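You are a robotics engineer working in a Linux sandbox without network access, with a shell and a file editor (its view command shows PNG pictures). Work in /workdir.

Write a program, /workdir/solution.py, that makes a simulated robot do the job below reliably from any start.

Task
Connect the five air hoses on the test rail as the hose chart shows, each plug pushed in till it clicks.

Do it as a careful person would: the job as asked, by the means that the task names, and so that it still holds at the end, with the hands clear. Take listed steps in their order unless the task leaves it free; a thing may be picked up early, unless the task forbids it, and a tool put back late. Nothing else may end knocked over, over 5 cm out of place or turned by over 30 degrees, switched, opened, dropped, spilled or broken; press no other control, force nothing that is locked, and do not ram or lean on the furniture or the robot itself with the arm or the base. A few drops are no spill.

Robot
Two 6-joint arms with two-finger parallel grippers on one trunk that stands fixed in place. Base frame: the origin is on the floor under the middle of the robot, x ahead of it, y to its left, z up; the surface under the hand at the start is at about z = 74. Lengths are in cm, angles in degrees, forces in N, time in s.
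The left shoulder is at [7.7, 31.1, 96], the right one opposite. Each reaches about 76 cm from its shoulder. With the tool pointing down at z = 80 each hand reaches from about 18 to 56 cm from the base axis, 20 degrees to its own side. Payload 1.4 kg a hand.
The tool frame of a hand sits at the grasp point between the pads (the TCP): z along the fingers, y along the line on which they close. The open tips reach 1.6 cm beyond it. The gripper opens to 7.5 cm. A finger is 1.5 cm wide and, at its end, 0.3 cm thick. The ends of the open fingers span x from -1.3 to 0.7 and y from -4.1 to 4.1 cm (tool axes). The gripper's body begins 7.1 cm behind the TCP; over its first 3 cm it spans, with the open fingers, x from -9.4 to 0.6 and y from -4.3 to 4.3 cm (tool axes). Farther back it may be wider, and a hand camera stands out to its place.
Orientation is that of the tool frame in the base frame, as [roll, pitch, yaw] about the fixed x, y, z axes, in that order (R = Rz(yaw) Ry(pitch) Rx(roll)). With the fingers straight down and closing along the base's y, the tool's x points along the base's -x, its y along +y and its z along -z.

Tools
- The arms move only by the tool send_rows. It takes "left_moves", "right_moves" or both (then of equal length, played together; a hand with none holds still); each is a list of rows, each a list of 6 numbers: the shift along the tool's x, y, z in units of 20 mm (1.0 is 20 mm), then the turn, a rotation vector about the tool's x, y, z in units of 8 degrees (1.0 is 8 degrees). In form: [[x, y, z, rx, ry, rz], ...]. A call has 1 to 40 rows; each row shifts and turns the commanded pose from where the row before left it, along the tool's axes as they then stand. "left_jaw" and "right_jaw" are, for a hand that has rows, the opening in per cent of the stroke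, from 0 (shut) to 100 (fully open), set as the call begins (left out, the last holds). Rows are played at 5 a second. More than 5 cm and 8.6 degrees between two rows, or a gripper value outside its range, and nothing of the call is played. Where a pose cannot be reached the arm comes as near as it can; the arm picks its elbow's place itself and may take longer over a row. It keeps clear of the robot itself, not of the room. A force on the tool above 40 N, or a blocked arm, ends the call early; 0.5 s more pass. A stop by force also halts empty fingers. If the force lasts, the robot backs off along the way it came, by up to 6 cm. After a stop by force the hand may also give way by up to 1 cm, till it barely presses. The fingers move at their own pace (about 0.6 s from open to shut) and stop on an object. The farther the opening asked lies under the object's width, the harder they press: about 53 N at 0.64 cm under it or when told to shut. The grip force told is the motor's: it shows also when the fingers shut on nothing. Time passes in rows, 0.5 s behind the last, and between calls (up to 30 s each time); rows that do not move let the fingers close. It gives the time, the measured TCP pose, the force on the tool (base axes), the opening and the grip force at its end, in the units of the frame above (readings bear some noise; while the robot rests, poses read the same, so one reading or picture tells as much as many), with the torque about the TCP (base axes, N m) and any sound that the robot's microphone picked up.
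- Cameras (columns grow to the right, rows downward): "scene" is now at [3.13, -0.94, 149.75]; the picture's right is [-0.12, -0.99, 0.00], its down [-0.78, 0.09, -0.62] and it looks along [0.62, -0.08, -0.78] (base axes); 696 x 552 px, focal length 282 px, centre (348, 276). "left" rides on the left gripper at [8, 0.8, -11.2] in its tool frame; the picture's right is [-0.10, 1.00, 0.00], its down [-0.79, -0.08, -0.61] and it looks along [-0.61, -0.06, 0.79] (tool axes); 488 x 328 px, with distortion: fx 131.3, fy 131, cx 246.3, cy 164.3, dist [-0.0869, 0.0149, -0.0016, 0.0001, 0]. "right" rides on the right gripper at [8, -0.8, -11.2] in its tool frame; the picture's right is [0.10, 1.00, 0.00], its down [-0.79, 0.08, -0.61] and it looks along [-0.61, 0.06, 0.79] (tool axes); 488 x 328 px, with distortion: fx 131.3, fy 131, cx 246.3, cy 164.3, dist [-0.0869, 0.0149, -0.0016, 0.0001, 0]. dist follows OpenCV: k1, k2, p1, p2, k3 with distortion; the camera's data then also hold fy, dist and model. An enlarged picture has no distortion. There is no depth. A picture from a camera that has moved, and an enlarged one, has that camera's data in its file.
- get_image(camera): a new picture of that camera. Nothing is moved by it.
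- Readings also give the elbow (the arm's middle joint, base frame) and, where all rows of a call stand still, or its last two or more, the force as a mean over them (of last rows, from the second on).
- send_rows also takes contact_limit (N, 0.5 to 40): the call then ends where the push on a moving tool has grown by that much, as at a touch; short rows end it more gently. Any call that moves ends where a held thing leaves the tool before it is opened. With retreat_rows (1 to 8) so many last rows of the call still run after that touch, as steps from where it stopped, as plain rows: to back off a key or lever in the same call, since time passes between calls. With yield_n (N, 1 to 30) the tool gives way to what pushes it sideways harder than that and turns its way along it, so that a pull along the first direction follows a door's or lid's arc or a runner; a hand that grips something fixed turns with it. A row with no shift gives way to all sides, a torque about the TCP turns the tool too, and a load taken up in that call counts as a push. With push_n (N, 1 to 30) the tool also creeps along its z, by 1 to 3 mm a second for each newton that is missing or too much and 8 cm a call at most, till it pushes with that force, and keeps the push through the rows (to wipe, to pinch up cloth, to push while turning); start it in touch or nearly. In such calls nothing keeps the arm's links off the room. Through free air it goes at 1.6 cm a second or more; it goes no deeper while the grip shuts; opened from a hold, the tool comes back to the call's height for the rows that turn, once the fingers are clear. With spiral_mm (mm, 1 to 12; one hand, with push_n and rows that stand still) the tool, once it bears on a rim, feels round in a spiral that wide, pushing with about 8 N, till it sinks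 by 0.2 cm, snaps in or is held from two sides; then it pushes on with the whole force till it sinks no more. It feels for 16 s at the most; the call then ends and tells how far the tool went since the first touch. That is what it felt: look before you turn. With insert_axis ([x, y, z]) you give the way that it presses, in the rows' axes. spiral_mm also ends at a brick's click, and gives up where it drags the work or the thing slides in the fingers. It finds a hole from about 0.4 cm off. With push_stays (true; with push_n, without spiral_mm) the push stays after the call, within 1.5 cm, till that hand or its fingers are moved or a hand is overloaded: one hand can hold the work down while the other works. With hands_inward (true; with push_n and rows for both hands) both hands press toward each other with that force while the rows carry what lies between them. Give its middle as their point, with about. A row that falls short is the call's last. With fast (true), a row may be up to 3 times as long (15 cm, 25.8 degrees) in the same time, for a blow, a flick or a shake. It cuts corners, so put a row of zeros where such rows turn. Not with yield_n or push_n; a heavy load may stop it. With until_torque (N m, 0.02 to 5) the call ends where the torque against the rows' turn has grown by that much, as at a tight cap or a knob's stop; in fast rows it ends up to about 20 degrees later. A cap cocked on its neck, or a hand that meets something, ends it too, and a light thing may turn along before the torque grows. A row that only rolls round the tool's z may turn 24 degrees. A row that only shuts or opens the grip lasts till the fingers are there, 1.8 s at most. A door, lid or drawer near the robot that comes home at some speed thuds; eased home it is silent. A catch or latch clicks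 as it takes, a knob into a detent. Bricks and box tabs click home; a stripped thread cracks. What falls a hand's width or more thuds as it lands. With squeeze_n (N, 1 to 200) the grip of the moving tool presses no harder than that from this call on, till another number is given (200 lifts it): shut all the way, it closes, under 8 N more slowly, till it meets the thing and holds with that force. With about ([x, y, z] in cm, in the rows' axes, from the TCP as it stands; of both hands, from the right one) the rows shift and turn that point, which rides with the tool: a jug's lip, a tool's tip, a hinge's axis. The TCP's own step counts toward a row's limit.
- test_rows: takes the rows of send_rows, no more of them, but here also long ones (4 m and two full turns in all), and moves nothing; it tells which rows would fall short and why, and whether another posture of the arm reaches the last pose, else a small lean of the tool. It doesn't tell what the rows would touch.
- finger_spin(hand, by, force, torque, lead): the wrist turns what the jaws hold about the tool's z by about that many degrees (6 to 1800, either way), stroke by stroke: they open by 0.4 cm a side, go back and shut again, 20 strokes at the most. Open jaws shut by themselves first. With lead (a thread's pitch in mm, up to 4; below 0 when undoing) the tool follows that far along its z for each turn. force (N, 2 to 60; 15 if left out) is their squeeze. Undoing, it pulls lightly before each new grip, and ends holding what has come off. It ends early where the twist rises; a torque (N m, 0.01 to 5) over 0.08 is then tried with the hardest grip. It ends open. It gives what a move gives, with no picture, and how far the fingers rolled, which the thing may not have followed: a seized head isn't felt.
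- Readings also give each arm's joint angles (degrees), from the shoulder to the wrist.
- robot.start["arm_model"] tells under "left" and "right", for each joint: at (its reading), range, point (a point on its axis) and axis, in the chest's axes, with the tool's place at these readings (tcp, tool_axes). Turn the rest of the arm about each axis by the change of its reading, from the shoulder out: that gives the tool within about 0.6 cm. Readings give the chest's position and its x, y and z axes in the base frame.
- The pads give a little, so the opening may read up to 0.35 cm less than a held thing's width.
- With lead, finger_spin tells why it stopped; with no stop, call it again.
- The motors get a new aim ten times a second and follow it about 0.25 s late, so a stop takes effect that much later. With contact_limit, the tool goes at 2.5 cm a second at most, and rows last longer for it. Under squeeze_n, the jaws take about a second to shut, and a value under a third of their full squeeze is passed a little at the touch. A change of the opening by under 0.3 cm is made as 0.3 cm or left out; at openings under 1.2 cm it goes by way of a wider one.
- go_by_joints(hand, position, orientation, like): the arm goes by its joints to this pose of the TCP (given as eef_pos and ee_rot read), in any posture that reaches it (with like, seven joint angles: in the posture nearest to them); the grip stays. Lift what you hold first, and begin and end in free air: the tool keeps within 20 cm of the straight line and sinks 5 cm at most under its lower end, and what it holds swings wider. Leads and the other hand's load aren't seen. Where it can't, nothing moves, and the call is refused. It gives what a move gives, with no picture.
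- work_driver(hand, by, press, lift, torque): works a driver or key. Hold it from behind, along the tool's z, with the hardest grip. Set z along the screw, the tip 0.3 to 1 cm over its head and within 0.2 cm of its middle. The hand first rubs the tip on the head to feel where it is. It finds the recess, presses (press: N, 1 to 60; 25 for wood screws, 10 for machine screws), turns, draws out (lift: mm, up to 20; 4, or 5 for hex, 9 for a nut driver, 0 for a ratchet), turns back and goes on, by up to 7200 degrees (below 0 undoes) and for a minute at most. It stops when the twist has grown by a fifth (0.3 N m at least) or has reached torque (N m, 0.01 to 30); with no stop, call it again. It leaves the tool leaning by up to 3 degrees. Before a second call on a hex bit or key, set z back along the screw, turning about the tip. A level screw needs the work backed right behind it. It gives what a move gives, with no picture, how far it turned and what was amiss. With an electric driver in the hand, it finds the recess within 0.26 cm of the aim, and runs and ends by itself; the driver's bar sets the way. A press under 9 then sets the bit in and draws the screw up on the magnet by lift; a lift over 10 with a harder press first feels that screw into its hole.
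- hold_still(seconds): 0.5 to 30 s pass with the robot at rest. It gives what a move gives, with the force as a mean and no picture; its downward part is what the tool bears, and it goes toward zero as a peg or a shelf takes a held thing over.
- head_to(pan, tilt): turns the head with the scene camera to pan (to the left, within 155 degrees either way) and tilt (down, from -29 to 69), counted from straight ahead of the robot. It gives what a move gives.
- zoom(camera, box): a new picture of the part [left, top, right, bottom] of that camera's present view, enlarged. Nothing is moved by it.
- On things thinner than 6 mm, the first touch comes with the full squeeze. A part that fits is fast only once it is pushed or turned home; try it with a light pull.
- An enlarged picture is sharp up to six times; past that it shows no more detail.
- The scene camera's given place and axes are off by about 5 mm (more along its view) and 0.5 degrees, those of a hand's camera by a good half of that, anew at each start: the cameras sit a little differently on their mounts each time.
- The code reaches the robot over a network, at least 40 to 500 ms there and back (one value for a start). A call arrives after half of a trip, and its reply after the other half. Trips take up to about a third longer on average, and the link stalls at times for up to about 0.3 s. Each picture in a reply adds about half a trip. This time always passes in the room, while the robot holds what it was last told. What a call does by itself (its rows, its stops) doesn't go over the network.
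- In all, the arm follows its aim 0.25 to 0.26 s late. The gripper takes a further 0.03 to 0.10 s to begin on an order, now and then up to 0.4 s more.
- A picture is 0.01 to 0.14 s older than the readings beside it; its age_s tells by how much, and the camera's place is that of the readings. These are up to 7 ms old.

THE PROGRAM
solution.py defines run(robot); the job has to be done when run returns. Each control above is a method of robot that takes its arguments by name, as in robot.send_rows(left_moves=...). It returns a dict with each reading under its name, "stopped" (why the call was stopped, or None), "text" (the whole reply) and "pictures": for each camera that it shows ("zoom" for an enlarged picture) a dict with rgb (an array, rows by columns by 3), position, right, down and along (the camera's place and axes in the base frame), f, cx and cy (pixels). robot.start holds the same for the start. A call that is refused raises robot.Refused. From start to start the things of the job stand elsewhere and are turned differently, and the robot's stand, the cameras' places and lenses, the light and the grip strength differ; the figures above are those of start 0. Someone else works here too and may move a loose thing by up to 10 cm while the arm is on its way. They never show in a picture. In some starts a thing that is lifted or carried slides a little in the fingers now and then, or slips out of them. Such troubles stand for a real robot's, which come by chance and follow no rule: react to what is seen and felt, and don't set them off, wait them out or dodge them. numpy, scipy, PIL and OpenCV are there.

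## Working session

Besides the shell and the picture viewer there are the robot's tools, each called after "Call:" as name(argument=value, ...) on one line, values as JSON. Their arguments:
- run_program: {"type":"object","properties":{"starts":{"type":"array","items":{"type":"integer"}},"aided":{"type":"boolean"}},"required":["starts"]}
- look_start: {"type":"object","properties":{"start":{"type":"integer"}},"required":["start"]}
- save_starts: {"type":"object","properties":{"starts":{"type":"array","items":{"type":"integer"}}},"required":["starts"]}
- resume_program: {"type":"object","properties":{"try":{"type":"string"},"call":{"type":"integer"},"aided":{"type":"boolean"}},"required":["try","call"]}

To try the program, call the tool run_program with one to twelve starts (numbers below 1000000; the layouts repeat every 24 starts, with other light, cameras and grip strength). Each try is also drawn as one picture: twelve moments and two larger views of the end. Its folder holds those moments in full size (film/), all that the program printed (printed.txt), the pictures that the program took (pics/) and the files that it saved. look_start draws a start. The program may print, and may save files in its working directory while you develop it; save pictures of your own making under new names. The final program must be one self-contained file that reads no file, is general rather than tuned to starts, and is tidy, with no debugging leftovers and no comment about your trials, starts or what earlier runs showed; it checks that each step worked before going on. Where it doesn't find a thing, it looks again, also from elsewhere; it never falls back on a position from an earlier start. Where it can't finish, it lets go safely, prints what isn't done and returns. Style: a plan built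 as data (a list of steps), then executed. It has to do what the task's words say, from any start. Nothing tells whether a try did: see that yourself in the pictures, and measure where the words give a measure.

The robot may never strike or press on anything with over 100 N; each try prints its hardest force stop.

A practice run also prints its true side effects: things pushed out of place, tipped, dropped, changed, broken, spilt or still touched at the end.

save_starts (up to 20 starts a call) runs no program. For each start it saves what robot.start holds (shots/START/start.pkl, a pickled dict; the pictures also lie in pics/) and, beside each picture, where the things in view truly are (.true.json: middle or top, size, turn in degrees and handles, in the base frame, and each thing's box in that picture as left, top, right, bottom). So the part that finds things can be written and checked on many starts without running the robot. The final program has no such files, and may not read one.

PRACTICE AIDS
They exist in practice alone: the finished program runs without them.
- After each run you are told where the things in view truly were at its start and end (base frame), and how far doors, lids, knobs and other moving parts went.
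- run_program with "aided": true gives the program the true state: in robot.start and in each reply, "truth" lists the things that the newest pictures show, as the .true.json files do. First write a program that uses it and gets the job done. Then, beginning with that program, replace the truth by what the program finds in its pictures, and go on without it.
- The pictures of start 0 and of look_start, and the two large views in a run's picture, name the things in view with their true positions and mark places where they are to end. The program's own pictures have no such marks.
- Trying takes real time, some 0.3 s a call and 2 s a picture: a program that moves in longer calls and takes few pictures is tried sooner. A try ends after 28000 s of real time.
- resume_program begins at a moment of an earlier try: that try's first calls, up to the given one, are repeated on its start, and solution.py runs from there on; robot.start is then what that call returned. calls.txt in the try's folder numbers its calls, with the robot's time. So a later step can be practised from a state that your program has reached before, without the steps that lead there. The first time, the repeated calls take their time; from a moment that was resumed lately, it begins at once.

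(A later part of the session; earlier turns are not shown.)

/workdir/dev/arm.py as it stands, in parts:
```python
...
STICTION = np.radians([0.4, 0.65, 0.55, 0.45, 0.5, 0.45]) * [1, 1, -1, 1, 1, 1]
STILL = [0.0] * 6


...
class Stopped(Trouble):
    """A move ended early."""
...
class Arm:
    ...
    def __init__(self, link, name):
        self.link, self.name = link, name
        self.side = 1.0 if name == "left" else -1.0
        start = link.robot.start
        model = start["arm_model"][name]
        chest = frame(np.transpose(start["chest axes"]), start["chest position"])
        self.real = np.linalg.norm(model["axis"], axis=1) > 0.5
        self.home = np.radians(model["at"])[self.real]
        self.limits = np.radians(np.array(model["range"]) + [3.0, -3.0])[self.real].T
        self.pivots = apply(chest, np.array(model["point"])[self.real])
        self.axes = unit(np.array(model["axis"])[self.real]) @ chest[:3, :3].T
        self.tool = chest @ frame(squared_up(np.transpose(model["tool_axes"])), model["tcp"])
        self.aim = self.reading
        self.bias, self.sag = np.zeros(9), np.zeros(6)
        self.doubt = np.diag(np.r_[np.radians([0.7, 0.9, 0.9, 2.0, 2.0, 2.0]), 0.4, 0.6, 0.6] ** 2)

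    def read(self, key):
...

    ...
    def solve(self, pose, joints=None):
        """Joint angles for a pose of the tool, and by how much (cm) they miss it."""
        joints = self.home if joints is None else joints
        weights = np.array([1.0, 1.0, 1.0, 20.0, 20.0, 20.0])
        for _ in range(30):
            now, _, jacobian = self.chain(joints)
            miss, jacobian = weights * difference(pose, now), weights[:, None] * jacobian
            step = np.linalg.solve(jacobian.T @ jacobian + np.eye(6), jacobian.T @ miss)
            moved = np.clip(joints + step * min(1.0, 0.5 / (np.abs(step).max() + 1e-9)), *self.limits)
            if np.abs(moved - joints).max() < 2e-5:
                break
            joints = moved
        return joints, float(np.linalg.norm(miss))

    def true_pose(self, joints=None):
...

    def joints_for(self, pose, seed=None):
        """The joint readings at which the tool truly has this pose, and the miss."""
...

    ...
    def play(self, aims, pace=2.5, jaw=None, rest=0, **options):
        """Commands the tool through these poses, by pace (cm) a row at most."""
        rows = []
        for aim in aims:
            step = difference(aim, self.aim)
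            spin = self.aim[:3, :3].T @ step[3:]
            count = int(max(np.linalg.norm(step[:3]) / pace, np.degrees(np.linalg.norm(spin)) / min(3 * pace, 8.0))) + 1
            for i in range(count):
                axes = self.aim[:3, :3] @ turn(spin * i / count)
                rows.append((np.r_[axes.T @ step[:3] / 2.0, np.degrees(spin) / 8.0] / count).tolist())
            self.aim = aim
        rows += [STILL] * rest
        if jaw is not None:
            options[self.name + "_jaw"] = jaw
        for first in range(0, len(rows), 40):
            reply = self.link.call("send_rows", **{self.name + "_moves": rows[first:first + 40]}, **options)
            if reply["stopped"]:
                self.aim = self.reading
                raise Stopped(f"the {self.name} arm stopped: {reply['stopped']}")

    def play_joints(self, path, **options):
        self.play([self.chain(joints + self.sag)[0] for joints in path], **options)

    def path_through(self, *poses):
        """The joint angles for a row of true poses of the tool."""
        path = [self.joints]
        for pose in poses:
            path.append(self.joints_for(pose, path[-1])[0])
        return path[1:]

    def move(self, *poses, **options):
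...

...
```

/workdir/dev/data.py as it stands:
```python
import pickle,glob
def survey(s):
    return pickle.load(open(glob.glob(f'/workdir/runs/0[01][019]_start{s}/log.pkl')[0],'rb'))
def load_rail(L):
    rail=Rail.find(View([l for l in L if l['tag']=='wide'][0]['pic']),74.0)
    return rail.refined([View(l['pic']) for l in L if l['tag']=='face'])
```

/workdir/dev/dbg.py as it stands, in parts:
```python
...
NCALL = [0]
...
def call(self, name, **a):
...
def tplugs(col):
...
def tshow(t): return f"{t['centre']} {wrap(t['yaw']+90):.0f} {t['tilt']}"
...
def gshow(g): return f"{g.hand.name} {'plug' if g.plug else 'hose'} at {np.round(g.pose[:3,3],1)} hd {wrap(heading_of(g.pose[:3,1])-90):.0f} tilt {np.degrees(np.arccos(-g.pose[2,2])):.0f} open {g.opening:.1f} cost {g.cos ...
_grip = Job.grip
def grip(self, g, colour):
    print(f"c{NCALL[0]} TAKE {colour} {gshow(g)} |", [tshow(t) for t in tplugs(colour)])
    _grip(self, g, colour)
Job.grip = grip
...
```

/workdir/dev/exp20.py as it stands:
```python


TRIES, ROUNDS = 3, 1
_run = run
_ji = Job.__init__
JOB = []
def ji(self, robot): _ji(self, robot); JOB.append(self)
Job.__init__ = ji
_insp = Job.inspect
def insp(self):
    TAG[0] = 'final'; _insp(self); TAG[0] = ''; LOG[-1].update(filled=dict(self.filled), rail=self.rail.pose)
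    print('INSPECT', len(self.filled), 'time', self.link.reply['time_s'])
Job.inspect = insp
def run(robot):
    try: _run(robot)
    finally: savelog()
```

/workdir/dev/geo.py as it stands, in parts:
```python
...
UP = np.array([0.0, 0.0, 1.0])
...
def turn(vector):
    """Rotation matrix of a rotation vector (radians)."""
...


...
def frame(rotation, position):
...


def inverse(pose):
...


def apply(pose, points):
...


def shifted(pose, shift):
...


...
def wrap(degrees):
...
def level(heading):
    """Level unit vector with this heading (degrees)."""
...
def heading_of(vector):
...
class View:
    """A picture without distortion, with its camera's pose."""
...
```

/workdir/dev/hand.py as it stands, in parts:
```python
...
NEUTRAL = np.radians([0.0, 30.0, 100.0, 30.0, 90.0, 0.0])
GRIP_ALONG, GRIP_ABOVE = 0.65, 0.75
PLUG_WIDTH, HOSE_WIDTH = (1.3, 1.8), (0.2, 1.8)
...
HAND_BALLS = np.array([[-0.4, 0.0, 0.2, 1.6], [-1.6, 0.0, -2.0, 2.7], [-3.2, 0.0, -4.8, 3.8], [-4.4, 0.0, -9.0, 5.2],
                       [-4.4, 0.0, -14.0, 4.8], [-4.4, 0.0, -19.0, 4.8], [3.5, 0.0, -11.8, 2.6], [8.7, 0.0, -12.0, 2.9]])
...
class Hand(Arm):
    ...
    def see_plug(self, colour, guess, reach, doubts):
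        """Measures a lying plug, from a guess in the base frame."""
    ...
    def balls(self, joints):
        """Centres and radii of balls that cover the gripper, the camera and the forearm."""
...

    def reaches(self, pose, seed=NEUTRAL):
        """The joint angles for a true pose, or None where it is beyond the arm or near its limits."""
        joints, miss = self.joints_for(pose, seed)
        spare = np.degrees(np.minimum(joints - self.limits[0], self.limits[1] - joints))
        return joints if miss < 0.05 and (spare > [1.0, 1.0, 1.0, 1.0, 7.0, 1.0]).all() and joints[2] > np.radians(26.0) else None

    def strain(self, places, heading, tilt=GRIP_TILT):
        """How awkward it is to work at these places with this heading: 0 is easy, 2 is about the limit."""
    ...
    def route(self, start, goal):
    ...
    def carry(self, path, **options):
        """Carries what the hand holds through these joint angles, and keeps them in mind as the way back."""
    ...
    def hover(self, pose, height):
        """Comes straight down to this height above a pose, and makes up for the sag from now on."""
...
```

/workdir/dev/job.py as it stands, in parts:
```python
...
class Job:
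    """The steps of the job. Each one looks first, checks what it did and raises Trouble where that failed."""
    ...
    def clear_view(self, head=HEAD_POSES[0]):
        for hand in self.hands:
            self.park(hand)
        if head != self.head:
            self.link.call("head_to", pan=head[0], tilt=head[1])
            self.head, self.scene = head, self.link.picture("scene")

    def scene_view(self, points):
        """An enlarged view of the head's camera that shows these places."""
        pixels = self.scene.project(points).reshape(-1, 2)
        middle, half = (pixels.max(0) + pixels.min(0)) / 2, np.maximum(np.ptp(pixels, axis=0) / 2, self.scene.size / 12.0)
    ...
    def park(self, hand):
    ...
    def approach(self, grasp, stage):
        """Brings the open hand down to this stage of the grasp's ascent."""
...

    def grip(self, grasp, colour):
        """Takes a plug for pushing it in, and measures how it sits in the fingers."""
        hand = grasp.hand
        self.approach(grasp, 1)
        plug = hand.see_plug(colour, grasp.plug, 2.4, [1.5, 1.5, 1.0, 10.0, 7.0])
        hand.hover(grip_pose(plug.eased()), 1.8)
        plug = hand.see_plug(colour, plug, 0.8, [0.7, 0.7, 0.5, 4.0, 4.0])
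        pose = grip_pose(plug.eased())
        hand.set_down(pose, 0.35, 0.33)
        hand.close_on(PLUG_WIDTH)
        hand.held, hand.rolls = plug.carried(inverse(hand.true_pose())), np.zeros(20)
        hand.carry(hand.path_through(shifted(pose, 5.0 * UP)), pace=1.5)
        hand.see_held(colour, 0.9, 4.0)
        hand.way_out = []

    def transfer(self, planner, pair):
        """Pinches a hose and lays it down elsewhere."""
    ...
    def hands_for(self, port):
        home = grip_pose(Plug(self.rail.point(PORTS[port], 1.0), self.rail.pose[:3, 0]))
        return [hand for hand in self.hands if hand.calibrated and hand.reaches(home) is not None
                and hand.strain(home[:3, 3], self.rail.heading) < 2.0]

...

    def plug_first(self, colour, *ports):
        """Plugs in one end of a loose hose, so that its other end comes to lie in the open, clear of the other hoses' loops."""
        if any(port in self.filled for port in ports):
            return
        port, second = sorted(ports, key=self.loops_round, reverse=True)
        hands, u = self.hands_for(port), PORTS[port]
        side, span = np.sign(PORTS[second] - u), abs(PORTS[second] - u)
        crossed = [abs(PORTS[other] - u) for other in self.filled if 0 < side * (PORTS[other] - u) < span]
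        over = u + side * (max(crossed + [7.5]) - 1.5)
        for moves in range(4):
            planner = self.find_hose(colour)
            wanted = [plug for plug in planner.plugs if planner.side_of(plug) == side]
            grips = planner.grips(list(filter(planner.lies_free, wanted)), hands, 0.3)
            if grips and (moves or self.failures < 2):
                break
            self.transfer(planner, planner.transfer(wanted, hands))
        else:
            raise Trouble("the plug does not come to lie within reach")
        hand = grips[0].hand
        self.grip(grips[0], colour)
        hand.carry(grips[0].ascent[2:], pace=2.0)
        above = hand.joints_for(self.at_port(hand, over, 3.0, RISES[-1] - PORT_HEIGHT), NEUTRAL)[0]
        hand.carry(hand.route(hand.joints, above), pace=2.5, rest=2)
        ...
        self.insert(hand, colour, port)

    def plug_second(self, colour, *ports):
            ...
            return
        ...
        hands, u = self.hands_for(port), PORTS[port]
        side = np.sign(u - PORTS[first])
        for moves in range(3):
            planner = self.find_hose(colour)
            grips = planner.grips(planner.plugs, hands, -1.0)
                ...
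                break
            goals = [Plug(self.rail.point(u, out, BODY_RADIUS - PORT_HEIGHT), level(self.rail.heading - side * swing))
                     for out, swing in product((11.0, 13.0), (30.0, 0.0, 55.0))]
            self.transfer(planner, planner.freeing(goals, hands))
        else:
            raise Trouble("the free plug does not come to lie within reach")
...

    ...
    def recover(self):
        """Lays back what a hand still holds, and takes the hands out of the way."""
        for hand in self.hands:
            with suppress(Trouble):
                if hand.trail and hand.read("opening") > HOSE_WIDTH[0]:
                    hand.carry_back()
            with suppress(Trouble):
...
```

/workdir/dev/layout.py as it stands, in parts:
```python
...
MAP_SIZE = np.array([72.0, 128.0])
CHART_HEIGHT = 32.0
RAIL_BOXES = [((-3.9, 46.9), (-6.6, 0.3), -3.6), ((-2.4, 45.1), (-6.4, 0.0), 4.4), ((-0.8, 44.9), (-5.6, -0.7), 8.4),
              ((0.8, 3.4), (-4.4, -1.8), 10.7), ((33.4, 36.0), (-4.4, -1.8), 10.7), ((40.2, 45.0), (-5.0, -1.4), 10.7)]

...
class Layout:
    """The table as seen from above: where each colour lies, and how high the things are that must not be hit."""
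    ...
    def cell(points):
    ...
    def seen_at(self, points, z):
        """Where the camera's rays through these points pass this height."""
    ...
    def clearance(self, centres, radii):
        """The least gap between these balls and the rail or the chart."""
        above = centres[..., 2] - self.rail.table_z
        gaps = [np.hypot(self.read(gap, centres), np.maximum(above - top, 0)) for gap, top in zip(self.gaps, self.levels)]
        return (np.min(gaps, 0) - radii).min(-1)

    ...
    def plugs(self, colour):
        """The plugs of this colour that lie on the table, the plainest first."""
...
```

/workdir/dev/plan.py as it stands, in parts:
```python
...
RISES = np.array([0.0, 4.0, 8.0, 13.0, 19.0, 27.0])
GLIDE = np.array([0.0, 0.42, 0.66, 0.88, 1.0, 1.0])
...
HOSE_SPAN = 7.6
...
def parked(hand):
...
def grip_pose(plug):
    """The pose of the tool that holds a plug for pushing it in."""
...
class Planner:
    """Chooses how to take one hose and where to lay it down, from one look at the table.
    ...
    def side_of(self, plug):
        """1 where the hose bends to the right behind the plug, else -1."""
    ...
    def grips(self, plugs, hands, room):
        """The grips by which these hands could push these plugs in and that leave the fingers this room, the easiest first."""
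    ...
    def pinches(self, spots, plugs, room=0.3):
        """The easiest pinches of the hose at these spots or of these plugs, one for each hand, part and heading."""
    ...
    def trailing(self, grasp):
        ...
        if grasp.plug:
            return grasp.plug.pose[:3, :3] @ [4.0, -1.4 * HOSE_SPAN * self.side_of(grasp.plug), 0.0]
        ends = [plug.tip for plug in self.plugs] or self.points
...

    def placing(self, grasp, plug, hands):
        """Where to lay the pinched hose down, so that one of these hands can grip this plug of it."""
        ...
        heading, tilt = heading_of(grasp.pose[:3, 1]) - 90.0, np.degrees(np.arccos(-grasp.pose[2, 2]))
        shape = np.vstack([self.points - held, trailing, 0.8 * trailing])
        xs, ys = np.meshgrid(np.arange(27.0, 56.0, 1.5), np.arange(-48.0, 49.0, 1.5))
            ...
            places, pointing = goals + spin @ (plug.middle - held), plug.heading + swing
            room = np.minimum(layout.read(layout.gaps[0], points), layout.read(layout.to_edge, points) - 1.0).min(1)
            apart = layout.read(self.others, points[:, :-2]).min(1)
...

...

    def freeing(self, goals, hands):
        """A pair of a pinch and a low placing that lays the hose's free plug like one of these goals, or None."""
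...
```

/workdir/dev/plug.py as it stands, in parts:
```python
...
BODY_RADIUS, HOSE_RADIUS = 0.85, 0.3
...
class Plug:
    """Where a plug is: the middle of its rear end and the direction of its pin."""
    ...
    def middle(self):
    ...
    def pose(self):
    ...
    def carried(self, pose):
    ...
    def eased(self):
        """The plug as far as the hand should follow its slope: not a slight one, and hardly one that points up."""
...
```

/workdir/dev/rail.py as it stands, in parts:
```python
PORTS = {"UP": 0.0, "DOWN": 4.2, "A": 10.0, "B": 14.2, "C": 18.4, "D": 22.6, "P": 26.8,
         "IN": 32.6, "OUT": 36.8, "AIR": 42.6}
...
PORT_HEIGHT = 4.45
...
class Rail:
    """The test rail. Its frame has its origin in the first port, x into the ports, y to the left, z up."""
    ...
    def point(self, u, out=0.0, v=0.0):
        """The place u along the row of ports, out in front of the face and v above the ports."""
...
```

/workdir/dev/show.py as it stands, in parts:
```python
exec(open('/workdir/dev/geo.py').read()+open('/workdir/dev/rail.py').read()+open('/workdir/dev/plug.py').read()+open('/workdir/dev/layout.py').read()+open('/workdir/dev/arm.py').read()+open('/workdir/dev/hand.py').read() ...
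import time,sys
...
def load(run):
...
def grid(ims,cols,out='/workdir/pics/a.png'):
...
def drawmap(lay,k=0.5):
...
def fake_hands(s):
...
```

View /workdir/pics/a.png

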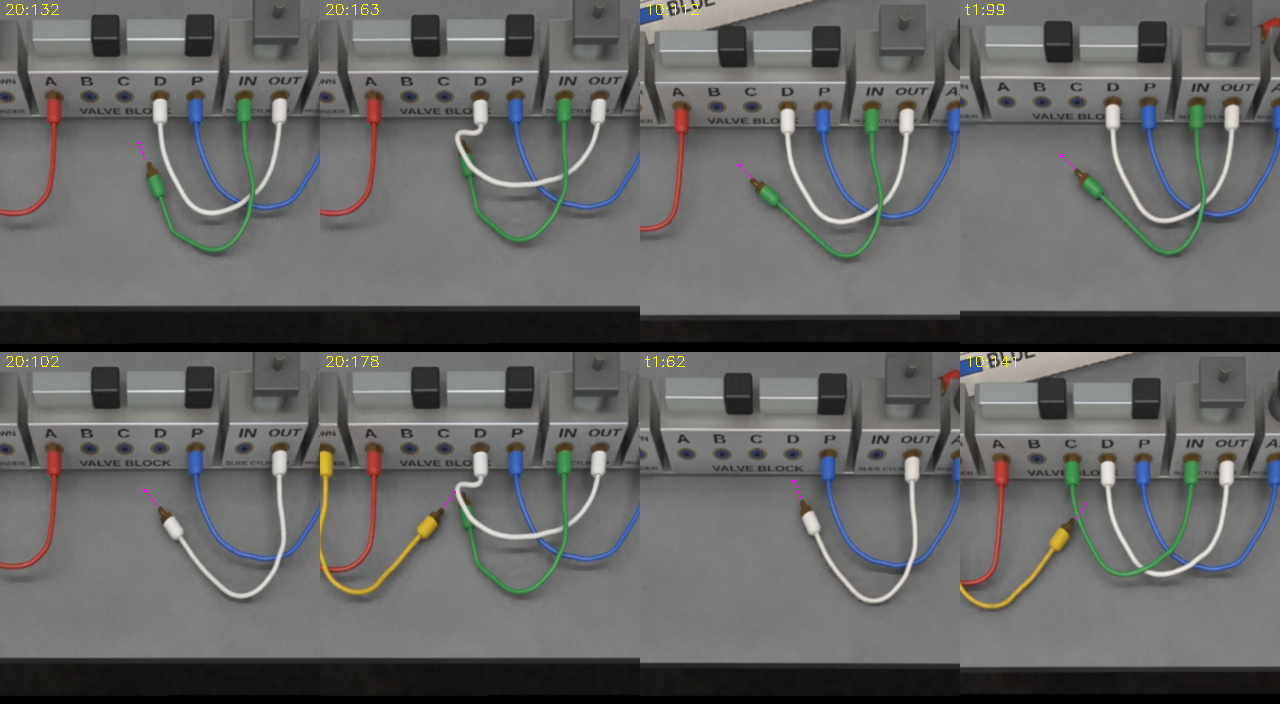

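```bash
cd /workdir/dev; python - <<'E'
def sub(f,a,b):
    s=open(f).read(); assert a in s,(f,a); open(f,'w').write(s.replace(a,b))
# short rows
sub('arm.py','''        rows = []
        for aim in aims:''','''        rows, lead = [], inverse(self.reading) @ self.aim
        for aim in aims:''')
sub('arm.py','''                raise Stopped(f"the {self.name} arm stopped: {reply['stopped']}")
''','''                raise Stopped(f"the {self.name} arm stopped: {reply['stopped']}")
            if "out of reach" in reply["text"]:
                self.aim = self.reading @ lead
                raise Stopped(f"the {self.name} arm fell short")

    def jump(self, pose):
        """Lets the robot find its own way to a pose in free air."""
        angles = Rotation.from_matrix(pose[:3, :3]).as_euler("xyz", degrees=True)
        self.link.call("go_by_joints", hand=self.name, position=pose[:3, 3].tolist(), orientation=angles.tolist())
        self.aim = pose
''')
# stand
sub('layout.py','CHART_HEIGHT = 32.0\n','CHART_HEIGHT = 32.0\nSTAND_FRONT, STAND_TOP = 15.0, 92.0\n')
sub('layout.py','''        """The least gap between these balls and the rail or the chart."""''','''        """The least gap between these balls and the rail, the chart or the robot's own stand."""''')
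sub('layout.py','''        return (np.min(gaps, 0) - radii).min(-1)''','''        gaps.append(np.hypot(np.maximum(centres[..., 0] - STAND_FRONT, 0), np.maximum(centres[..., 2] - STAND_TOP, 0)))
        return (np.min(gaps, 0) - radii).min(-1)''')
sub('hand.py','GRIP_ALONG, GRIP_ABOVE = 0.65, 0.75','GRIP_ALONG, GRIP_ABOVE = 0.5, 0.75')
# placing margins
sub('plan.py','''            return grasp.plug.pose[:3, :3] @ [4.0, -1.4 * HOSE_SPAN * self.side_of(grasp.plug), 0.0]''','''            return grasp.plug.pose[:3, :3] @ [3.0, -0.7 * HOSE_SPAN * self.side_of(grasp.plug), 0.0]''')
sub('plan.py','''        shape = np.vstack([self.points - held, trailing, 0.8 * trailing])''','''        shape = np.vstack([self.points - held, np.outer((1.3, 2.2) if grasp.plug else (0.8, 1.0), trailing)])''')
sub('plan.py','layout.read(layout.to_edge, points) - 1.0)','layout.read(layout.to_edge, points) - 2.5)')
s=open('plan.py').read()
s+='''
    def tugging(self, shift):
        """A pair of a pinch and a low placing that draws the hose's free part out this way, or None."""
        spots = sorted(self.spots, key=lambda spot: -spot[0] @ shift)[:8]
        for grasp in sorted(self.pinches(spots, []), key=lambda grasp: grasp.cost):
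            ascent = self.ascent(grasp.hand, shifted(grasp.pose, shift), 0.5)
            if ascent:
                return grasp._replace(ascent=grasp.ascent[:3]), grasp._replace(pose=shifted(grasp.pose, shift), ascent=ascent[:3])
        return None
'''
open('plan.py','w').write(s)
# job
sub('job.py','''    def grip(self, grasp, colour):
        """Takes a plug for pushing it in, and measures how it sits in the fingers."""
        hand = grasp.hand
        self.approach(grasp, 1)
        plug = hand.see_plug(colour, grasp.plug, 2.4, [1.5, 1.5, 1.0, 10.0, 7.0])
        hand.hover(grip_pose(plug.eased()), 1.8)
''','''    def grip(self, grasp, colour, aside=np.zeros(3)):
        """Takes a plug for pushing it in, and measures how it sits in the fingers.

        The hand comes and goes this far aside, so that it does not catch the loop of another hose above the plug.
        """
        hand = grasp.hand
        self.approach(grasp, 2)
        hand.move(*(shifted(grasp.pose, aside + rise * UP) for rise in RISES[2:0:-1]))
        plug = hand.see_plug(colour, grasp.plug, 2.4, [1.5, 1.5, 1.0, 10.0, 7.0])
        hand.hover(shifted(grip_pose(plug.eased()), aside), 2.1)
        hand.move(shifted(grip_pose(plug.eased()), 2.1 * UP), pace=1.0)
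''')
sub('job.py','''        hand.carry(hand.path_through(shifted(pose, 5.0 * UP)), pace=1.5)''','''        hand.carry(hand.path_through(shifted(pose, UP), shifted(pose, aside + UP), shifted(pose, aside + 5.0 * UP)), pace=1.5)''')
sub('job.py','''        return [hand for hand in self.hands if hand.calibrated and hand.reaches(home) is not None
                and hand.strain(home[:3, 3], self.rail.heading) < 2.0]''','''        return [hand for hand in self.hands if hand.reaches(home) is not None and hand.strain(home[:3, 3], self.rail.heading) < 2.4]''')
sub('job.py','''            goals = [Plug(self.rail.point(u, out, BODY_RADIUS - PORT_HEIGHT), level(self.rail.heading - side * swing))
                     for out, swing in product((11.0, 13.0), (30.0, 0.0, 55.0))]
            self.transfer(planner, planner.freeing(goals, hands))
''','''            goals = [Plug(self.rail.point(u, out, BODY_RADIUS - PORT_HEIGHT), level(self.rail.heading - side * swing))
                     for out, swing in product((11.0, 13.0), (30.0, 0.0, 55.0))]
            self.transfer(planner, planner.freeing(goals, hands) or planner.tugging(5.0 * onward))
''')
sub('job.py','''        side = np.sign(u - PORTS[first])
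''','''        side = np.sign(u - PORTS[first])
        onward = -side * self.rail.pose[:3, 1]
''')
sub('job.py','''        hand = grips[0].hand
        self.grip(grips[0], colour)
        hand.carry(hand.path_through(shifted(hand.true_pose(), 3.0 * UP)''','''        hand, gone = grips[0].hand, (grips[0].pose[:3, 3] - self.rail.point(PORTS[first])) @ onward
        self.grip(grips[0], colour, np.clip(self.last_crossing(first, port) + 4.5 - gone, 0.0, 4.0) * onward)
        hand.carry(hand.path_through(shifted(hand.true_pose(), 3.0 * UP)''')
sub('job.py','''    def plug_first(self, colour, *ports):''','''    def last_crossing(self, first, second):
        """How far from the first port the last other hose is plugged in, on the way to the second."""
        low, high = sorted((PORTS[first], PORTS[second]))
        return max((abs(PORTS[port] - PORTS[first]) for port in self.filled if low < PORTS[port] < high), default=0.0)

    def plug_first(self, colour, *ports):''')
sub('job.py','''        side, span = np.sign(PORTS[second] - u), abs(PORTS[second] - u)
        crossed = [abs(PORTS[other] - u) for other in self.filled if 0 < side * (PORTS[other] - u) < span]
        over = u + side * (max(crossed + [7.5]) - 1.5)
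''','''        side = np.sign(PORTS[second] - u)
        over = u + side * max(self.last_crossing(port, second) - 0.5, 6.0)
''')
sub('job.py','''            with suppress(Trouble):
                self.park(hand)
''','''            try:
                self.park(hand)
            except Trouble:
                with suppress(Trouble):
                    hand.play([shifted(hand.aim, 8.0 * UP)])
                with suppress(Trouble):
                    hand.jump(parked(hand))
''')
sub('dbg.py','''def grip(self, g, colour):
    print(f"c{NCALL[0]} TAKE {colour} {gshow(g)} |", [tshow(t) for t in tplugs(colour)])
    _grip(self, g, colour)''','''def grip(self, g, colour, *a):
    print(f"c{NCALL[0]} TAKE {colour} {gshow(g)} |", [tshow(t) for t in tplugs(colour)], *a)
    _grip(self, g, colour, *a)''')
E
cat > main.py <<'E'


TRIES, ROUNDS = 4, 3
CHART = {"red": ("UP", "A"), "yellow": ("DOWN", "B"), "green": ("IN", "C"), "white": ("OUT", "D"), "blue": ("AIR", "P")}
PREPARATION = [(Job.find_rail,), (Job.calibrate, "left"), (Job.calibrate, "right")]


def plan_for(job):
    """The steps of one round. Loops are laid so that a hose which must change hands still finds room on the table."""
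    order = ["blue", "red", "white", "green", "yellow"]
    if len(job.hands_for(CHART["green"][0])) < 2:
        order = ["blue", "white", "green", "red", "yellow"]
    return [(action, colour, *CHART[colour]) for colour in order for action in (Job.plug_first, Job.plug_second)] + [(Job.inspect,)]


def attempt(job, step):
    """Runs one step, with a few tries. Tells whether it worked."""
    action, *arguments = step
    for job.failures in range(TRIES):
        try:
            action(job, *arguments)
            return True
        except Trouble as trouble:
            print(f"{' '.join([action.__name__, *arguments])}: {trouble}")
            job.recover()
    return False


def run(robot):
    job = Job(robot)
    if all(attempt(job, step) for step in PREPARATION):
        for _ in range(ROUNDS):
            for step in plan_for(job):
                attempt(job, step)
            if len(job.filled) == len(PORTS):
                break
    missing = [f"{colour} in {port}" for colour, ports in CHART.items() for port in ports if port not in job.filled]
    print("Not done: " + ", ".join(missing) if missing else "All five hoses are connected.")
E
sed -i 's/TRIES, ROUNDS = 3, 1/TRIES, ROUNDS = 3, 2/' exp20.py
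cat > t_plan.py <<'E'
exec(open('show.py').read())
RP=pickle.load(open('/workdir/pics/rails.pkl','rb'))
FIRST={'blue':('AIR','P',-1),'red':('UP','A',1),'white':('OUT','D',-1),'green':('IN','C',-1),'yellow':('DOWN','B',1)}
for s in [int(a) for a in sys.argv[1:]] or range(24):
    L=survey(s); rail=Rail(RP[s]); t0=time.time(); H=fake_hands(s)
    for h in H: h.bias[6]=-1.0
    lay=Layout([View(l['pic']) for l in L if l['tag']=='table'],rail,[]); txt=''
    def able_for(port):
        home=grip_pose(Plug(rail.point(PORTS[port],1.0),rail.pose[:3,0]))
        return [h for h in H if h.reaches(home) is not None and h.strain(home[:3,3],rail.heading)<2.4]
    for c in (['blue','red','white','green','yellow'] if len(able_for('IN'))==2 else ['blue','white','green','red','yellow']):
        port,second,side=FIRST[c]
        P=Planner(lay,H,c,0); able=able_for(port)
        want=[p for p in P.plugs if P.side_of(p)==side]
        g=P.grips(list(filter(P.lies_free,want)),able,0.3)
        txt+=f" | {c[0]}{len(able)}{len(want)}{'' if all(map(P.lies_free,want)) else 'T'} "
        if g: txt+='D'+g[0].hand.name[0]
        else:
            r=P.transfer(want,able)
            if r is None: txt+='NONE'
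            else:
                g,pl=r; txt+=('h' if not g.plug else 'P' if g.plug in want else 'p')+g.hand.name[0]
                txt+=f" t{np.degrees(np.arccos(-g.pose[2,2])):.0f}"
                p=(want or P.plugs)[0]; m=p.carried(pl.pose@inverse(g.pose)); txt+=f" ({m.middle[0]:.0f},{m.middle[1]:.0f},{m.heading:.0f}) {pl.cost:.0f}"
        lay.shares[c]*=0
        a,b=PORTS[port],PORTS[second]; t=np.linspace(0,np.pi,60)
        pts=lay.cell(lay.seen_at(rail.point((a+b)/2+(a-b)/2*np.cos(t),3+8.5*np.sin(t)**0.7,-0.7),lay.z))
        cv2.polylines(lay.shares[c],[np.round(pts).astype(np.int32)],False,1.0,5)
    print(s,txt,flush=True)
E
(python t_plan.py $(seq 0 2 22) > /tmp/pa.txt &  python t_plan.py $(seq 1 2 23) > /tmp/pb.txt; wait); sort -n /tmp/pa.txt /tmp/pb.txt
```

```text
0  | b11 Dr | r11 hr t15 (40,-3,-98) 2 | w11 hr t40 (48,-44,7) 1 | g21 hl t40 (49,35,-21) 1 | y11 hl t40 (48,42,-18) 1
1  | b11 Dr | r10 NONE | w11 hr t40 (47,-47,-2) 1 | g21 Dl | y11 hl t40 (48,48,6) 1
2  | b21 Dr | r11 Pr t40 (45,-19,-34) 3 | w21 hr t40 (49,-46,-2) 1 | g21 Dl | y11 hl t40 (44,36,-64) 3
3  | b11 Dr | r11 hr t15 (41,-2,-99) 2 | w11 hr t40 (47,-46,4) 1 | g21 hl t40 (48,30,-28) 1 | y11 hl t47 (47,39,-45) 2
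4  | b11 Dr | r11 hr t15 (38,-3,-110) 3 | w11 hr t40 (41,7,86) 1 | g21 Dl | y11 hl t44 (48,38,-33) 1
5  | b11 Dr | r11 hr t15 (40,-1,-96) 2 | w11 hr t40 (50,-43,10) 1 | g21 hl t40 (45,35,-44) 1 | y11 hl t40 (48,48,7) 1
6  | b11 Dr | r11 hr t15 (39,-3,-112) 4 | w11 hr t40 (49,-39,26) 1 | g21 Dl | y11 hl t40 (49,44,-3) 1
7  | b11 Dr | r11 hr t15 (40,-2,-94) 2 | w11 hr t47 (48,-39,40) 2 | g21 hl t30 (48,40,6) 0 | y11 hl t40 (49,47,5) 1
8  | b11 Dr | r11 pr t40 (41,9,30) 3 | w11 hr t40 (51,-42,-5) 0 | g21 hl t40 (43,35,-48) 2 | y11 hl t40 (47,47,5) 1
9  | b11 Dr | w11 hr t40 (41,4,92) 1 | g11 hl t40 (41,7,88) 2 | r11 hr t30 (41,4,-86) 2 | y21 hl t40 (47,39,-45) 2
10  | b11 Dr | r11 hr t15 (41,0,-99) 2 | w11 hr t40 (41,8,86) 1 | g21 Dl | y11 hl t40 (48,47,-6) 1
11  | b11 Dr | r11 NONE | w11 hr t40 (48,-43,14) 1 | g21 hl t40 (43,33,-44) 2 | y11 hl t40 (50,40,-14) 1
12  | b11 Dr | w11 hr t40 (42,2,75) 1 | g11 Pl t40 (44,2,25) 2 | r11 hr t15 (39,4,-102) 3 | y21 hl t40 (51,39,-11) 1
13  | b11 Dr | w11 hr t40 (48,-45,18) 1 | g11 Pl t40 (44,0,18) 2 | r11 hr t15 (38,-3,-117) 5 | y21 hl t40 (49,40,-14) 1
14  | b11 Dr | w11 hr t40 (42,2,81) 1 | g11 hl t15 (41,9,99) 2 | r11 hr t30 (41,2,-96) 2 | y21 hl t40 (48,39,-21) 1
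15  | b11 Dr | w11 Pr t40 (52,-48,3) 0 | g11 hl t15 (40,7,94) 2 | r11 hr t15 (40,2,-94) 2 | y21 hl t44 (48,41,-28) 1
16  | b21 Dl | r11 hr t30 (39,6,-104) 3 | w21 hr t40 (48,-28,63) 2 | g21 Pl t40 (53,42,1) 0 | y11 hl t47 (43,39,-60) 3
17  | b11 Dr | r11 hr t15 (39,-2,-105) 3 | w11 hr t40 (48,-43,15) 1 | g21 Pl t40 (50,41,6) 0 | y11 hl t40 (48,43,-26) 1
18  | b11 Dr | r11 hr t15 (40,-2,-104) 2 | w11 hr t40 (48,-42,18) 1 | g21 hl t30 (48,39,-3) 0 | y11 hl t40 (48,49,12) 1
19  | b11 Dr | w11 NONE | g11 Pl t40 (45,9,21) 3 | r11 Pr t30 (44,3,-72) 1 | y21 hl t40 (51,46,7) 0
20  | b11 Dr | r11 hr t15 (41,-2,-102) 2 | w11 hr t40 (48,-39,38) 1 | g21 hl t40 (48,35,-20) 1 | y11 hl t40 (51,39,-7) 1
21  | b11 Dr | r11 hr t15 (40,-4,-110) 4 | w11 hr t40 (49,-44,1) 1 | g21 Dl | y11 hl t40 (48,41,-16) 1
22  | b11 Dr | r11 hl t44 (36,42,94) 2 | w20 hr t40 (47,-31,36) 1 | g20 hl t40 (48,47,3) 1 | y11 hl t40 (48,41,-38) 2
23  | b11 Dr | r11 hr t15 (41,-1,-99) 2 | w11 Pr t40 (50,-42,-6) 0 | g21 Dl | y11 hl t40 (48,38,-30) 1
```

```bash
cd /workdir/dev; cat > t_none.py <<'E'
exec(open('show.py').read())
RP=pickle.load(open('/workdir/pics/rails.pkl','rb')); ims=[]
for s,c,gone,hs in ((11,'red',['blue'],[0]),(19,'white',['blue'],[1]),(22,'red',['blue'],[0])):
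    L=survey(s); rail=Rail(RP[s]); H=fake_hands(s)
    for h in H: h.bias[6]=-1.0
    lay=Layout([View(l['pic']) for l in L if l['tag']=='table'],rail,[])
    ims.append(drawmap(lay,0.42))
    for g in gone: lay.shares[g]*=0
    P=Planner(lay,H,c,0)
    G=sorted(P.pinches(P.spots,P.plugs),key=lambda g:g.cost)
    print(s,c,len(P.spots),[(p.middle,p.heading,P.side_of(p)) for p in P.plugs],len(G))
    for g in G[:8]:
        pl=P.placing(g,P.plugs[0],[H[i] for i in hs]) if P.plugs else None
        print('  ',g.hand.name,bool(g.plug),g.pose[:3,3],round(wrap(heading_of(g.pose[:3,1])-90)),round(np.degrees(np.arccos(-g.pose[2,2]))),round(g.cost,1),pl and (pl.pose[:3,3],round(pl.cost,1)))
grid(ims,3)
E
python t_none.py
```

```text
11 red 20 [(array([ 34.88, -30.5 ,  75.33]), 59.99999999999999, 1.0), (array([ 41.5 , -34.12,  75.33]), 59.99999999999999, -1.0)] 9
   right False [ 37.8  -39.99  76.15] 54 15 0.8 None
   right True [ 34.91 -30.44  76.15] 60 15 0.9 None
   right False [ 29.84 -40.36  76.15] -77 15 0.9 None
   right False [ 34.55 -43.18  76.15] 13 15 0.9 None
   right False [ 30.37 -41.49  76.15] -55 15 1.0 None
   right True [ 41.32 -34.44  76.11] 60 30 1.0 None
   right False [ 29.7  -39.36  76.15] -89 15 1.1 (array([43.5 ,  3.  , 76.15]), np.float64(4.0))
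   right False [ 33.54 -43.33  76.15] -6 15 1.1 None
19 white 18 [(array([ 63.12, -38.62,  74.96]), 119.99999999999999, 1.0), (array([ 69.88, -35.25,  74.96]), 119.99999999999999, -1.0)] 3
   right False [ 69.06 -48.56  75.57] -12 47 1.9 (array([ 37.5 , -16.5 ,  75.57]), np.float64(2.2))
   right False [ 68.23 -47.94  75.61] -33 44 1.9 None
   right False [ 66.47 -45.56  75.66] -39 40 2.3 None
22 red 21 [(array([ 39.38, -16.5 ,  75.  ]), 82.5, 1.0), (array([ 46.88, -17.88,  75.  ]), 82.5, -1.0)] 14
   right False [ 40.97 -29.48  75.83] -13 15 0.6 None
   right False [ 41.55 -29.58  75.79] -3 30 0.7 None
   right False [ 42.69 -29.55  75.79] 13 30 0.7 None
   right False [ 38.8  -28.14  75.83] -54 15 0.8 None
   right False [ 38.29 -27.26  75.83] -66 15 1.0 None
   right False [ 38.02 -24.36  75.83] 80 15 1.1 None
   right True [ 39.38 -16.43  75.83] 82 15 1.3 None
   right False [ 37.81 -24.74  75.79] 58 30 1.3 (array([ 37.5 , -13.5 ,  75.79]), np.float64(3.9))
```

View /workdir/pics/a.png

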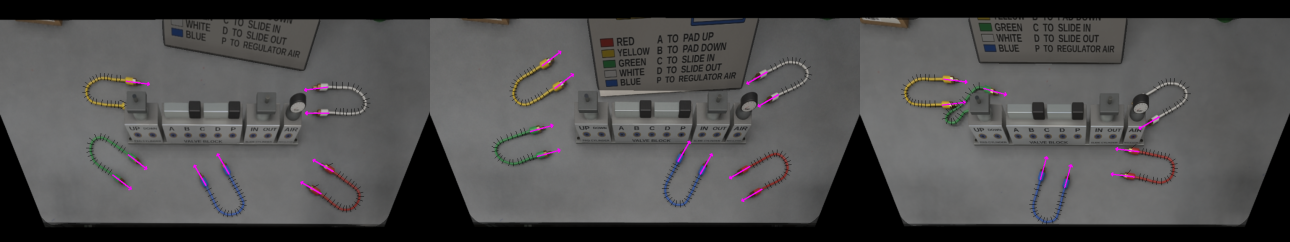

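```bash
cd /workdir/dev; cat > t_why.py <<'E'
exec(open('show.py').read())
from collections import Counter
RP=pickle.load(open('/workdir/pics/rails.pkl','rb'))
C=Counter()
def way_up(self, hand, pose, drifts, margin):
    path = [NEUTRAL]; tag='place' if margin==1.0 else 'grip'
    for rise, drift in zip(RISES, drifts):
        joints = hand.reaches(shifted(pose, rise * UP + drift), path[-1])
        if joints is None:
            q,m=hand.joints_for(shifted(pose, rise * UP + drift), path[-1]); sp=np.degrees(np.minimum(q-hand.limits[0],hand.limits[1]-q))
            C[tag,'reach',rise,'elbow' if q[2]<np.radians(26) else int(np.argmin(sp))+1]+=1; return None
        if self.layout.clearance(*hand.balls(joints)) < margin:
            c,r=hand.balls(joints); k=np.argmin([self.layout.clearance(c[i:i+1],r[i:i+1]) for i in range(len(r))])
            C[tag,'gap',rise,int(k),'stand' if c[k,0]<25 else 'rail']+=1; return None
        path.append(joints)
    way = hand.route(path[-1], hand.joints_for(parked(hand), NEUTRAL)[0])
    ok=all(self.layout.clearance(*hand.balls(joints)) > margin for joints in way); C[tag,'way',ok]+=1
    return path[1:] if ok else None
Planner.way_up=way_up
for s,c,gone,hs in ((11,'red',['blue'],[0]),(19,'white',['blue'],[1]),(22,'red',['blue'],[0])):
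    L=survey(s); rail=Rail(RP[s]); H=fake_hands(s)
    for h in H: h.bias[6]=-1.0
    lay=Layout([View(l['pic']) for l in L if l['tag']=='table'],rail,[])
    for g in gone: lay.shares[g]*=0
    P=Planner(lay,H,c,0)
    G=sorted(P.pinches(P.spots,P.plugs),key=lambda g:g.cost)
    for g in G[:3]:
        C.clear(); pl=P.placing(g,P.plugs[0],[H[i] for i in hs]); print(s,bool(pl),C.most_common(5))
E
python t_why.py | sed 's/np.float64//g'
```

```text
11 False [(('place', 'reach', (0.0), 6), 30), (('place', 'reach', (27.0), 'elbow'), 17), (('place', 'reach', (19.0), 4), 13), (('place', 'reach', (27.0), 4), 5), (('place', 'reach', (13.0), 'elbow'), 5)]
11 False [(('place', 'gap', (0.0), 3, 'rail'), 63), (('place', 'reach', (0.0), 6), 10), (('place', 'reach', (27.0), 4), 7)]
11 False [(('place', 'gap', (0.0), 7, 'rail'), 46), (('place', 'gap', (0.0), 3, 'rail'), 11), (('place', 'reach', (0.0), 'elbow'), 7), (('place', 'reach', (0.0), 4), 5), (('place', 'reach', (4.0), 6), 4)]
19 True [(('place', 'reach', (27.0), 4), 7), (('place', 'reach', (19.0), 4), 6), (('place', 'reach', (27.0), 'elbow'), 2), (('place', 'way', True), 1), (('grip', 'way', True), 1)]
19 False [(('place', 'gap', (0.0), 7, 'rail'), 20), (('grip', 'reach', (27.0), 4), 18), (('place', 'reach', (19.0), 4), 15), (('place', 'reach', (27.0), 4), 10), (('place', 'way', True), 8)]
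19 False [(('place', 'gap', (0.0), 7, 'rail'), 20), (('place', 'reach', (19.0), 4), 16), (('place', 'reach', (27.0), 4), 11), (('place', 'reach', (4.0), 6), 6), (('place', 'gap', (13.0), 7, 'stand'), 6)]
22 False [(('place', 'reach', (13.0), 'elbow'), 22), (('place', 'reach', (0.0), 6), 17), (('place', 'gap', (0.0), 7, 'rail'), 17), (('place', 'reach', (19.0), 'elbow'), 9), (('place', 'reach', (19.0), 4), 7)]
22 False [(('place', 'reach', (13.0), 'elbow'), 23), (('place', 'reach', (19.0), 'elbow'), 22), (('place', 'reach', (19.0), 4), 14), (('place', 'reach', (0.0), 6), 11), (('place', 'reach', (13.0), 4), 4)]
22 False [(('place', 'reach', (13.0), 'elbow'), 28), (('place', 'reach', (0.0), 6), 16), (('place', 'reach', (19.0), 'elbow'), 14), (('place', 'reach', (19.0), 4), 13), (('place', 'reach', (13.0), 3), 3)]
```

```bash
cd /workdir/dev; python - <<'E'
def sub(f,a,b):
    s=open(f).read(); assert a in s,(f,a); open(f,'w').write(s.replace(a,b))
sub('arm.py','''        self.limits = np.radians(np.array(model["range"]) + [3.0, -3.0])[self.real].T
''','''        self.limits = np.radians(np.array(model["range"])[self.real] + np.outer(JOINT_MARGINS, [1, -1])).T
''')
sub('arm.py','''STILL = [0.0] * 6
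''','''JOINT_MARGINS = (4.0, 4.0, 22.0, 4.0, 10.0, 4.0)
STILL = [0.0] * 6
''')
sub('arm.py','''            step = np.linalg.solve(jacobian.T''','''            pull = jacobian.T @ miss
            jacobian *= np.where(pull > 0, joints < self.limits[1], joints > self.limits[0])
            step = np.linalg.solve(jacobian.T''')
sub('arm.py','''            if np.abs(moved - joints).max() < 2e-5:''','''            if np.abs(moved - joints).max() < 2e-5 + 1e-3 * np.linalg.norm(miss):''')
sub('hand.py','''    def reaches(self, pose, seed=NEUTRAL):
        """The joint angles for a true pose, or None where it is beyond the arm or near its limits."""
        joints, miss = self.joints_for(pose, seed)
        spare = np.degrees(np.minimum(joints - self.limits[0], self.limits[1] - joints))
        return joints if miss < 0.05 and (spare > [1.0, 1.0, 1.0, 1.0, 7.0, 1.0]).all() and joints[2] > np.radians(26.0) else None
''','''    def reaches(self, pose, seed=NEUTRAL, slack=0.0):
        """The joint angles for a true pose, or None where the arm misses it by more than this slack (cm)."""
        joints, miss = self.joints_for(pose, seed)
        return joints if miss < slack + 0.05 else None
''')
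sub('plan.py','''            joints = hand.reaches(shifted(pose, rise * UP + drift), path[-1])''','''            joints = hand.reaches(shifted(pose, rise * UP + drift), path[-1], 0.18 * max(rise - 4.0, 0.0))''')
s=open('plan.py').read()
a=s.index("    def placing(self"); b=s.index("    def freeing(")
s=s[:a]+'''    def placing(self, grasp, plug, hands, budget):
        """Where to lay the pinched hose down, so that one of these hands can grip this plug of it. None if it costs too much."""
        layout, held, trailing = self.layout, grasp.pose[:3, 3], self.trailing(grasp)
        heading, tilt = heading_of(grasp.pose[:3, 1]) - 90.0, np.degrees(np.arccos(-grasp.pose[2, 2]))
        shape = np.vstack([self.points - held, np.outer((1.3, 2.2) if grasp.plug else (0.8, 1.0), trailing)])
        balls = np.vstack([apply(pose, HAND_BALLS[:, :3]) for pose in (grasp.pose, grip_pose(plug))]) - held
        xs, ys = np.meshgrid(np.arange(28.0, 56.0, 1.5), np.arange(-48.0, 49.0, 1.5))
        goals, options = np.column_stack([xs.ravel(), ys.ravel(), np.full(xs.size, held[2])]), {}
        for swing in np.arange(-180.0, 180.0, 12.0):
            spin = turn(np.radians(swing) * UP)
            points = goals[:, None] + shape @ spin.T
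            places, pointing = goals + spin @ (plug.middle - held), plug.heading + swing
            room = np.minimum(layout.read(layout.gaps[0], points), layout.read(layout.to_edge, points) - 2.5).min(1)
            apart = layout.read(self.others, points[:, :-2]).min(1)
            gap = layout.clearance(goals[:, None] + balls @ spin.T, np.tile(HAND_BALLS[:, 3], 2))
            strain = np.maximum(*(grasp.hand.strain(at, heading + swing, tilt) for at in (goals, goals + spin @ trailing)))
            cost = (0.5 * strain + 1.2 * np.min([hand.strain(places, pointing) for hand in hands], 0) + 1.5 / np.maximum(gap, 1.0)
                    + (np.maximum(6.0 - room, 0) / 2.5) ** 2 + (np.maximum(4.5 - apart, 0) / 2.0) ** 2)
            for i in sorted(np.flatnonzero((cost < budget) & (room > 1.5) & (gap > 1.0) & (strain < 3.2)), key=cost.take):
                options.setdefault((swing, *goals[i] // 4.5), (cost[i], frame(spin, goals[i] - spin @ held)))
        for cost, move in sorted(options.values(), key=lambda option: option[0])[:200]:
            ascent = self.way_up(grasp.hand, move @ grasp.pose, np.outer(GLIDE, move[:3, :3] @ trailing), 1.0)
            if ascent and self.grips([plug.carried(move)], hands, -1.0):
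                return grasp._replace(pose=move @ grasp.pose, ascent=ascent, cost=cost)
        return None

    def transfer(self, plugs, hands):
        """The best pair of a pinch and a placing that brings one of these plugs to one of these hands, or None."""
        grasps = [grasp._replace(cost=grasp.cost + (grasp.plug not in plugs)) for grasp in self.pinches(self.spots, self.plugs)]
        best, budget = None, 25.0
        for grasp in sorted(grasps, key=lambda grasp: grasp.cost)[:16]:
            stand_in = Plug(grasp.pose[:3, 3], self.trailing(grasp))
            placing = self.placing(grasp, (plugs + self.plugs + [stand_in])[0], hands, budget - grasp.cost)
            if placing:
                best, budget = (grasp, placing), grasp.cost + placing.cost
        return best

'''+s[b:]
open('plan.py','w').write(s)
sub('job.py','''            self.transfer(planner, planner.transfer(wanted, hands))''','''            self.transfer(planner, planner.transfer(wanted, hands) or planner.transfer(wanted, self.hands))''')
E
sed -i "s/print(s,txt,flush=True)/print(s,txt,'%.0fs'%(time.time()-t0),flush=True)/" t_plan.py
(python t_plan.py $(seq 0 2 22) > /tmp/pa.txt &  python t_plan.py $(seq 1 2 23) > /tmp/pb.txt; wait); sort -n /tmp/pa.txt /tmp/pb.txt
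```

```text
0  | b11 Dr | r11 Pr t0 (42,-0,-74) 2 | w11 hr t40 (48,-44,7) 1 | g21 Pl t30 (49,39,3) 0 | y11 hl t40 (49,39,-18) 1 10s
1  | b11 Dr | r10 hr t47 (42,3,60) 7 | w11 hr t40 (48,-39,23) 1 | g21 Dl | y11 hl t40 (49,45,6) 1 5s
2  | b21 Dr | r11 Pr t30 (46,-21,-46) 3 | w21 hr t40 (50,-42,-2) 1 | g21 Dl | y11 hl t40 (44,36,-64) 3 9s
3  | b11 Dr | r11 Pr t0 (43,-2,-75) 2 | w11 hr t40 (47,-46,4) 1 | g21 Pl t30 (49,41,8) 0 | y11 hl t47 (47,36,-45) 2 8s
4  | b11 Dr | r11 Pr t0 (42,-0,-74) 2 | w11 hr t40 (42,-49,-46) 1 | g21 Dl | y11 hl t40 (46,39,-33) 2 7s
5  | b11 Dr | r11 hr t0 (42,-1,-72) 3 | w11 hr t40 (49,-42,10) 1 | g21 hl t40 (45,35,-32) 2 | y11 hl t40 (51,41,-5) 1 12s
6  | b11 Dr | r11 hr t0 (43,1,-65) 2 | w11 hr t40 (47,-45,14) 1 | g21 Dl | y11 hl t40 (48,46,-3) 1 6s
7  | b11 Dr | r11 Pr t0 (42,-0,-70) 3 | w11 hr t47 (48,-37,40) 2 | g21 hl t15 (47,39,6) 1 | y11 hl t40 (52,39,-7) 1 9s
8  | b11 Dr | r11 Pr t0 (42,-2,-78) 3 | w11 hr t40 (48,-49,-16) 1 | g21 Pl t30 (48,39,12) 0 | y11 hl t40 (50,40,-7) 1 9s
9  | b11 Dr | w11 hr t40 (41,4,92) 2 | g11 Pl t15 (42,6,76) 2 | r11 Pr t0 (42,3,-74) 3 | y21 hl t40 (47,38,-33) 2 10s
10  | b11 Dr | r11 Pr t0 (42,1,-75) 2 | w11 hr t40 (45,-31,86) 3 | g21 Dl | y11 hl t40 (49,44,-6) 1 7s
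11  | b11 Dr | r11 Pr t0 (42,-0,-72) 2 | w11 hr t40 (49,-40,14) 1 | g21 Pl t0 (47,36,40) 1 | y11 hl t40 (47,46,-1) 1 9s
12  | b11 Dr | w11 hr t40 (41,4,87) 2 | g11 hl t0 (41,6,85) 3 | r11 hr t0 (43,1,-66) 4 | y21 hl t40 (48,46,1) 1 12s
13  | b11 Dr | w11 hr t40 (48,-45,18) 1 | g11 Pl t0 (43,6,78) 2 | r11 hr t0 (44,2,-57) 3 | y21 hl t40 (47,46,-1) 1 9s
14  | b11 Dr | w11 hr t40 (42,1,81) 2 | g11 Pl t0 (43,5,75) 2 | r11 Pr t0 (43,3,-72) 3 | y21 hl t40 (49,38,-21) 1 8s
15  | b11 Dr | w11 Pr t40 (51,-48,3) 1 | g11 hl t0 (43,6,70) 3 | r11 hr t0 (43,4,-58) 3 | y21 hl t44 (48,38,-28) 1 9s
16  | b21 Dl | r11 Pr t0 (43,-23,-56) 4 | w21 hr t40 (47,-28,63) 2 | g21 Pl t40 (53,42,1) 1 | y11 hl t47 (47,44,-36) 3 8s
17  | b11 Dr | r11 hr t0 (42,-0,-69) 2 | w11 hr t40 (49,-40,15) 1 | g21 Dl | y11 hl t40 (48,38,-26) 1 7s
18  | b11 Dr | r11 Pr t0 (43,-0,-80) 2 | w11 hr t40 (49,-40,18) 1 | g21 Dl | y11 hl t40 (51,42,-0) 1 6s
19  | b11 Dr | w11 hr t44 (40,1,96) 4 | g11 hl t0 (42,8,81) 2 | r11 Pr t0 (43,3,-72) 3 | y21 hl t40 (50,48,7) 1 9s
20  | b11 Dr | r11 Pr t0 (43,-2,-78) 2 | w11 hr t40 (48,-40,26) 1 | g21 hl t40 (49,39,-8) 1 | y11 hl t40 (50,40,-7) 1 7s
21  | b11 Dr | r11 Pr t0 (41,-1,-74) 3 | w11 hr t40 (48,-47,1) 1 | g21 Dl | y11 hl t40 (49,41,-16) 1 7s
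22  | b11 Dr | r11 hr t0 (42,4,-61) 4 | w20 hr t40 (47,-36,24) 1 | g20 hl t40 (48,49,3) 1 | y11 hl t40 (48,43,-26) 2 11s
23  | b11 Dr | r11 Pr t0 (43,-0,-75) 2 | w11 Pr t40 (48,-45,-6) 0 | g21 Dl | y11 hl t40 (48,42,-18) 1 7s
```

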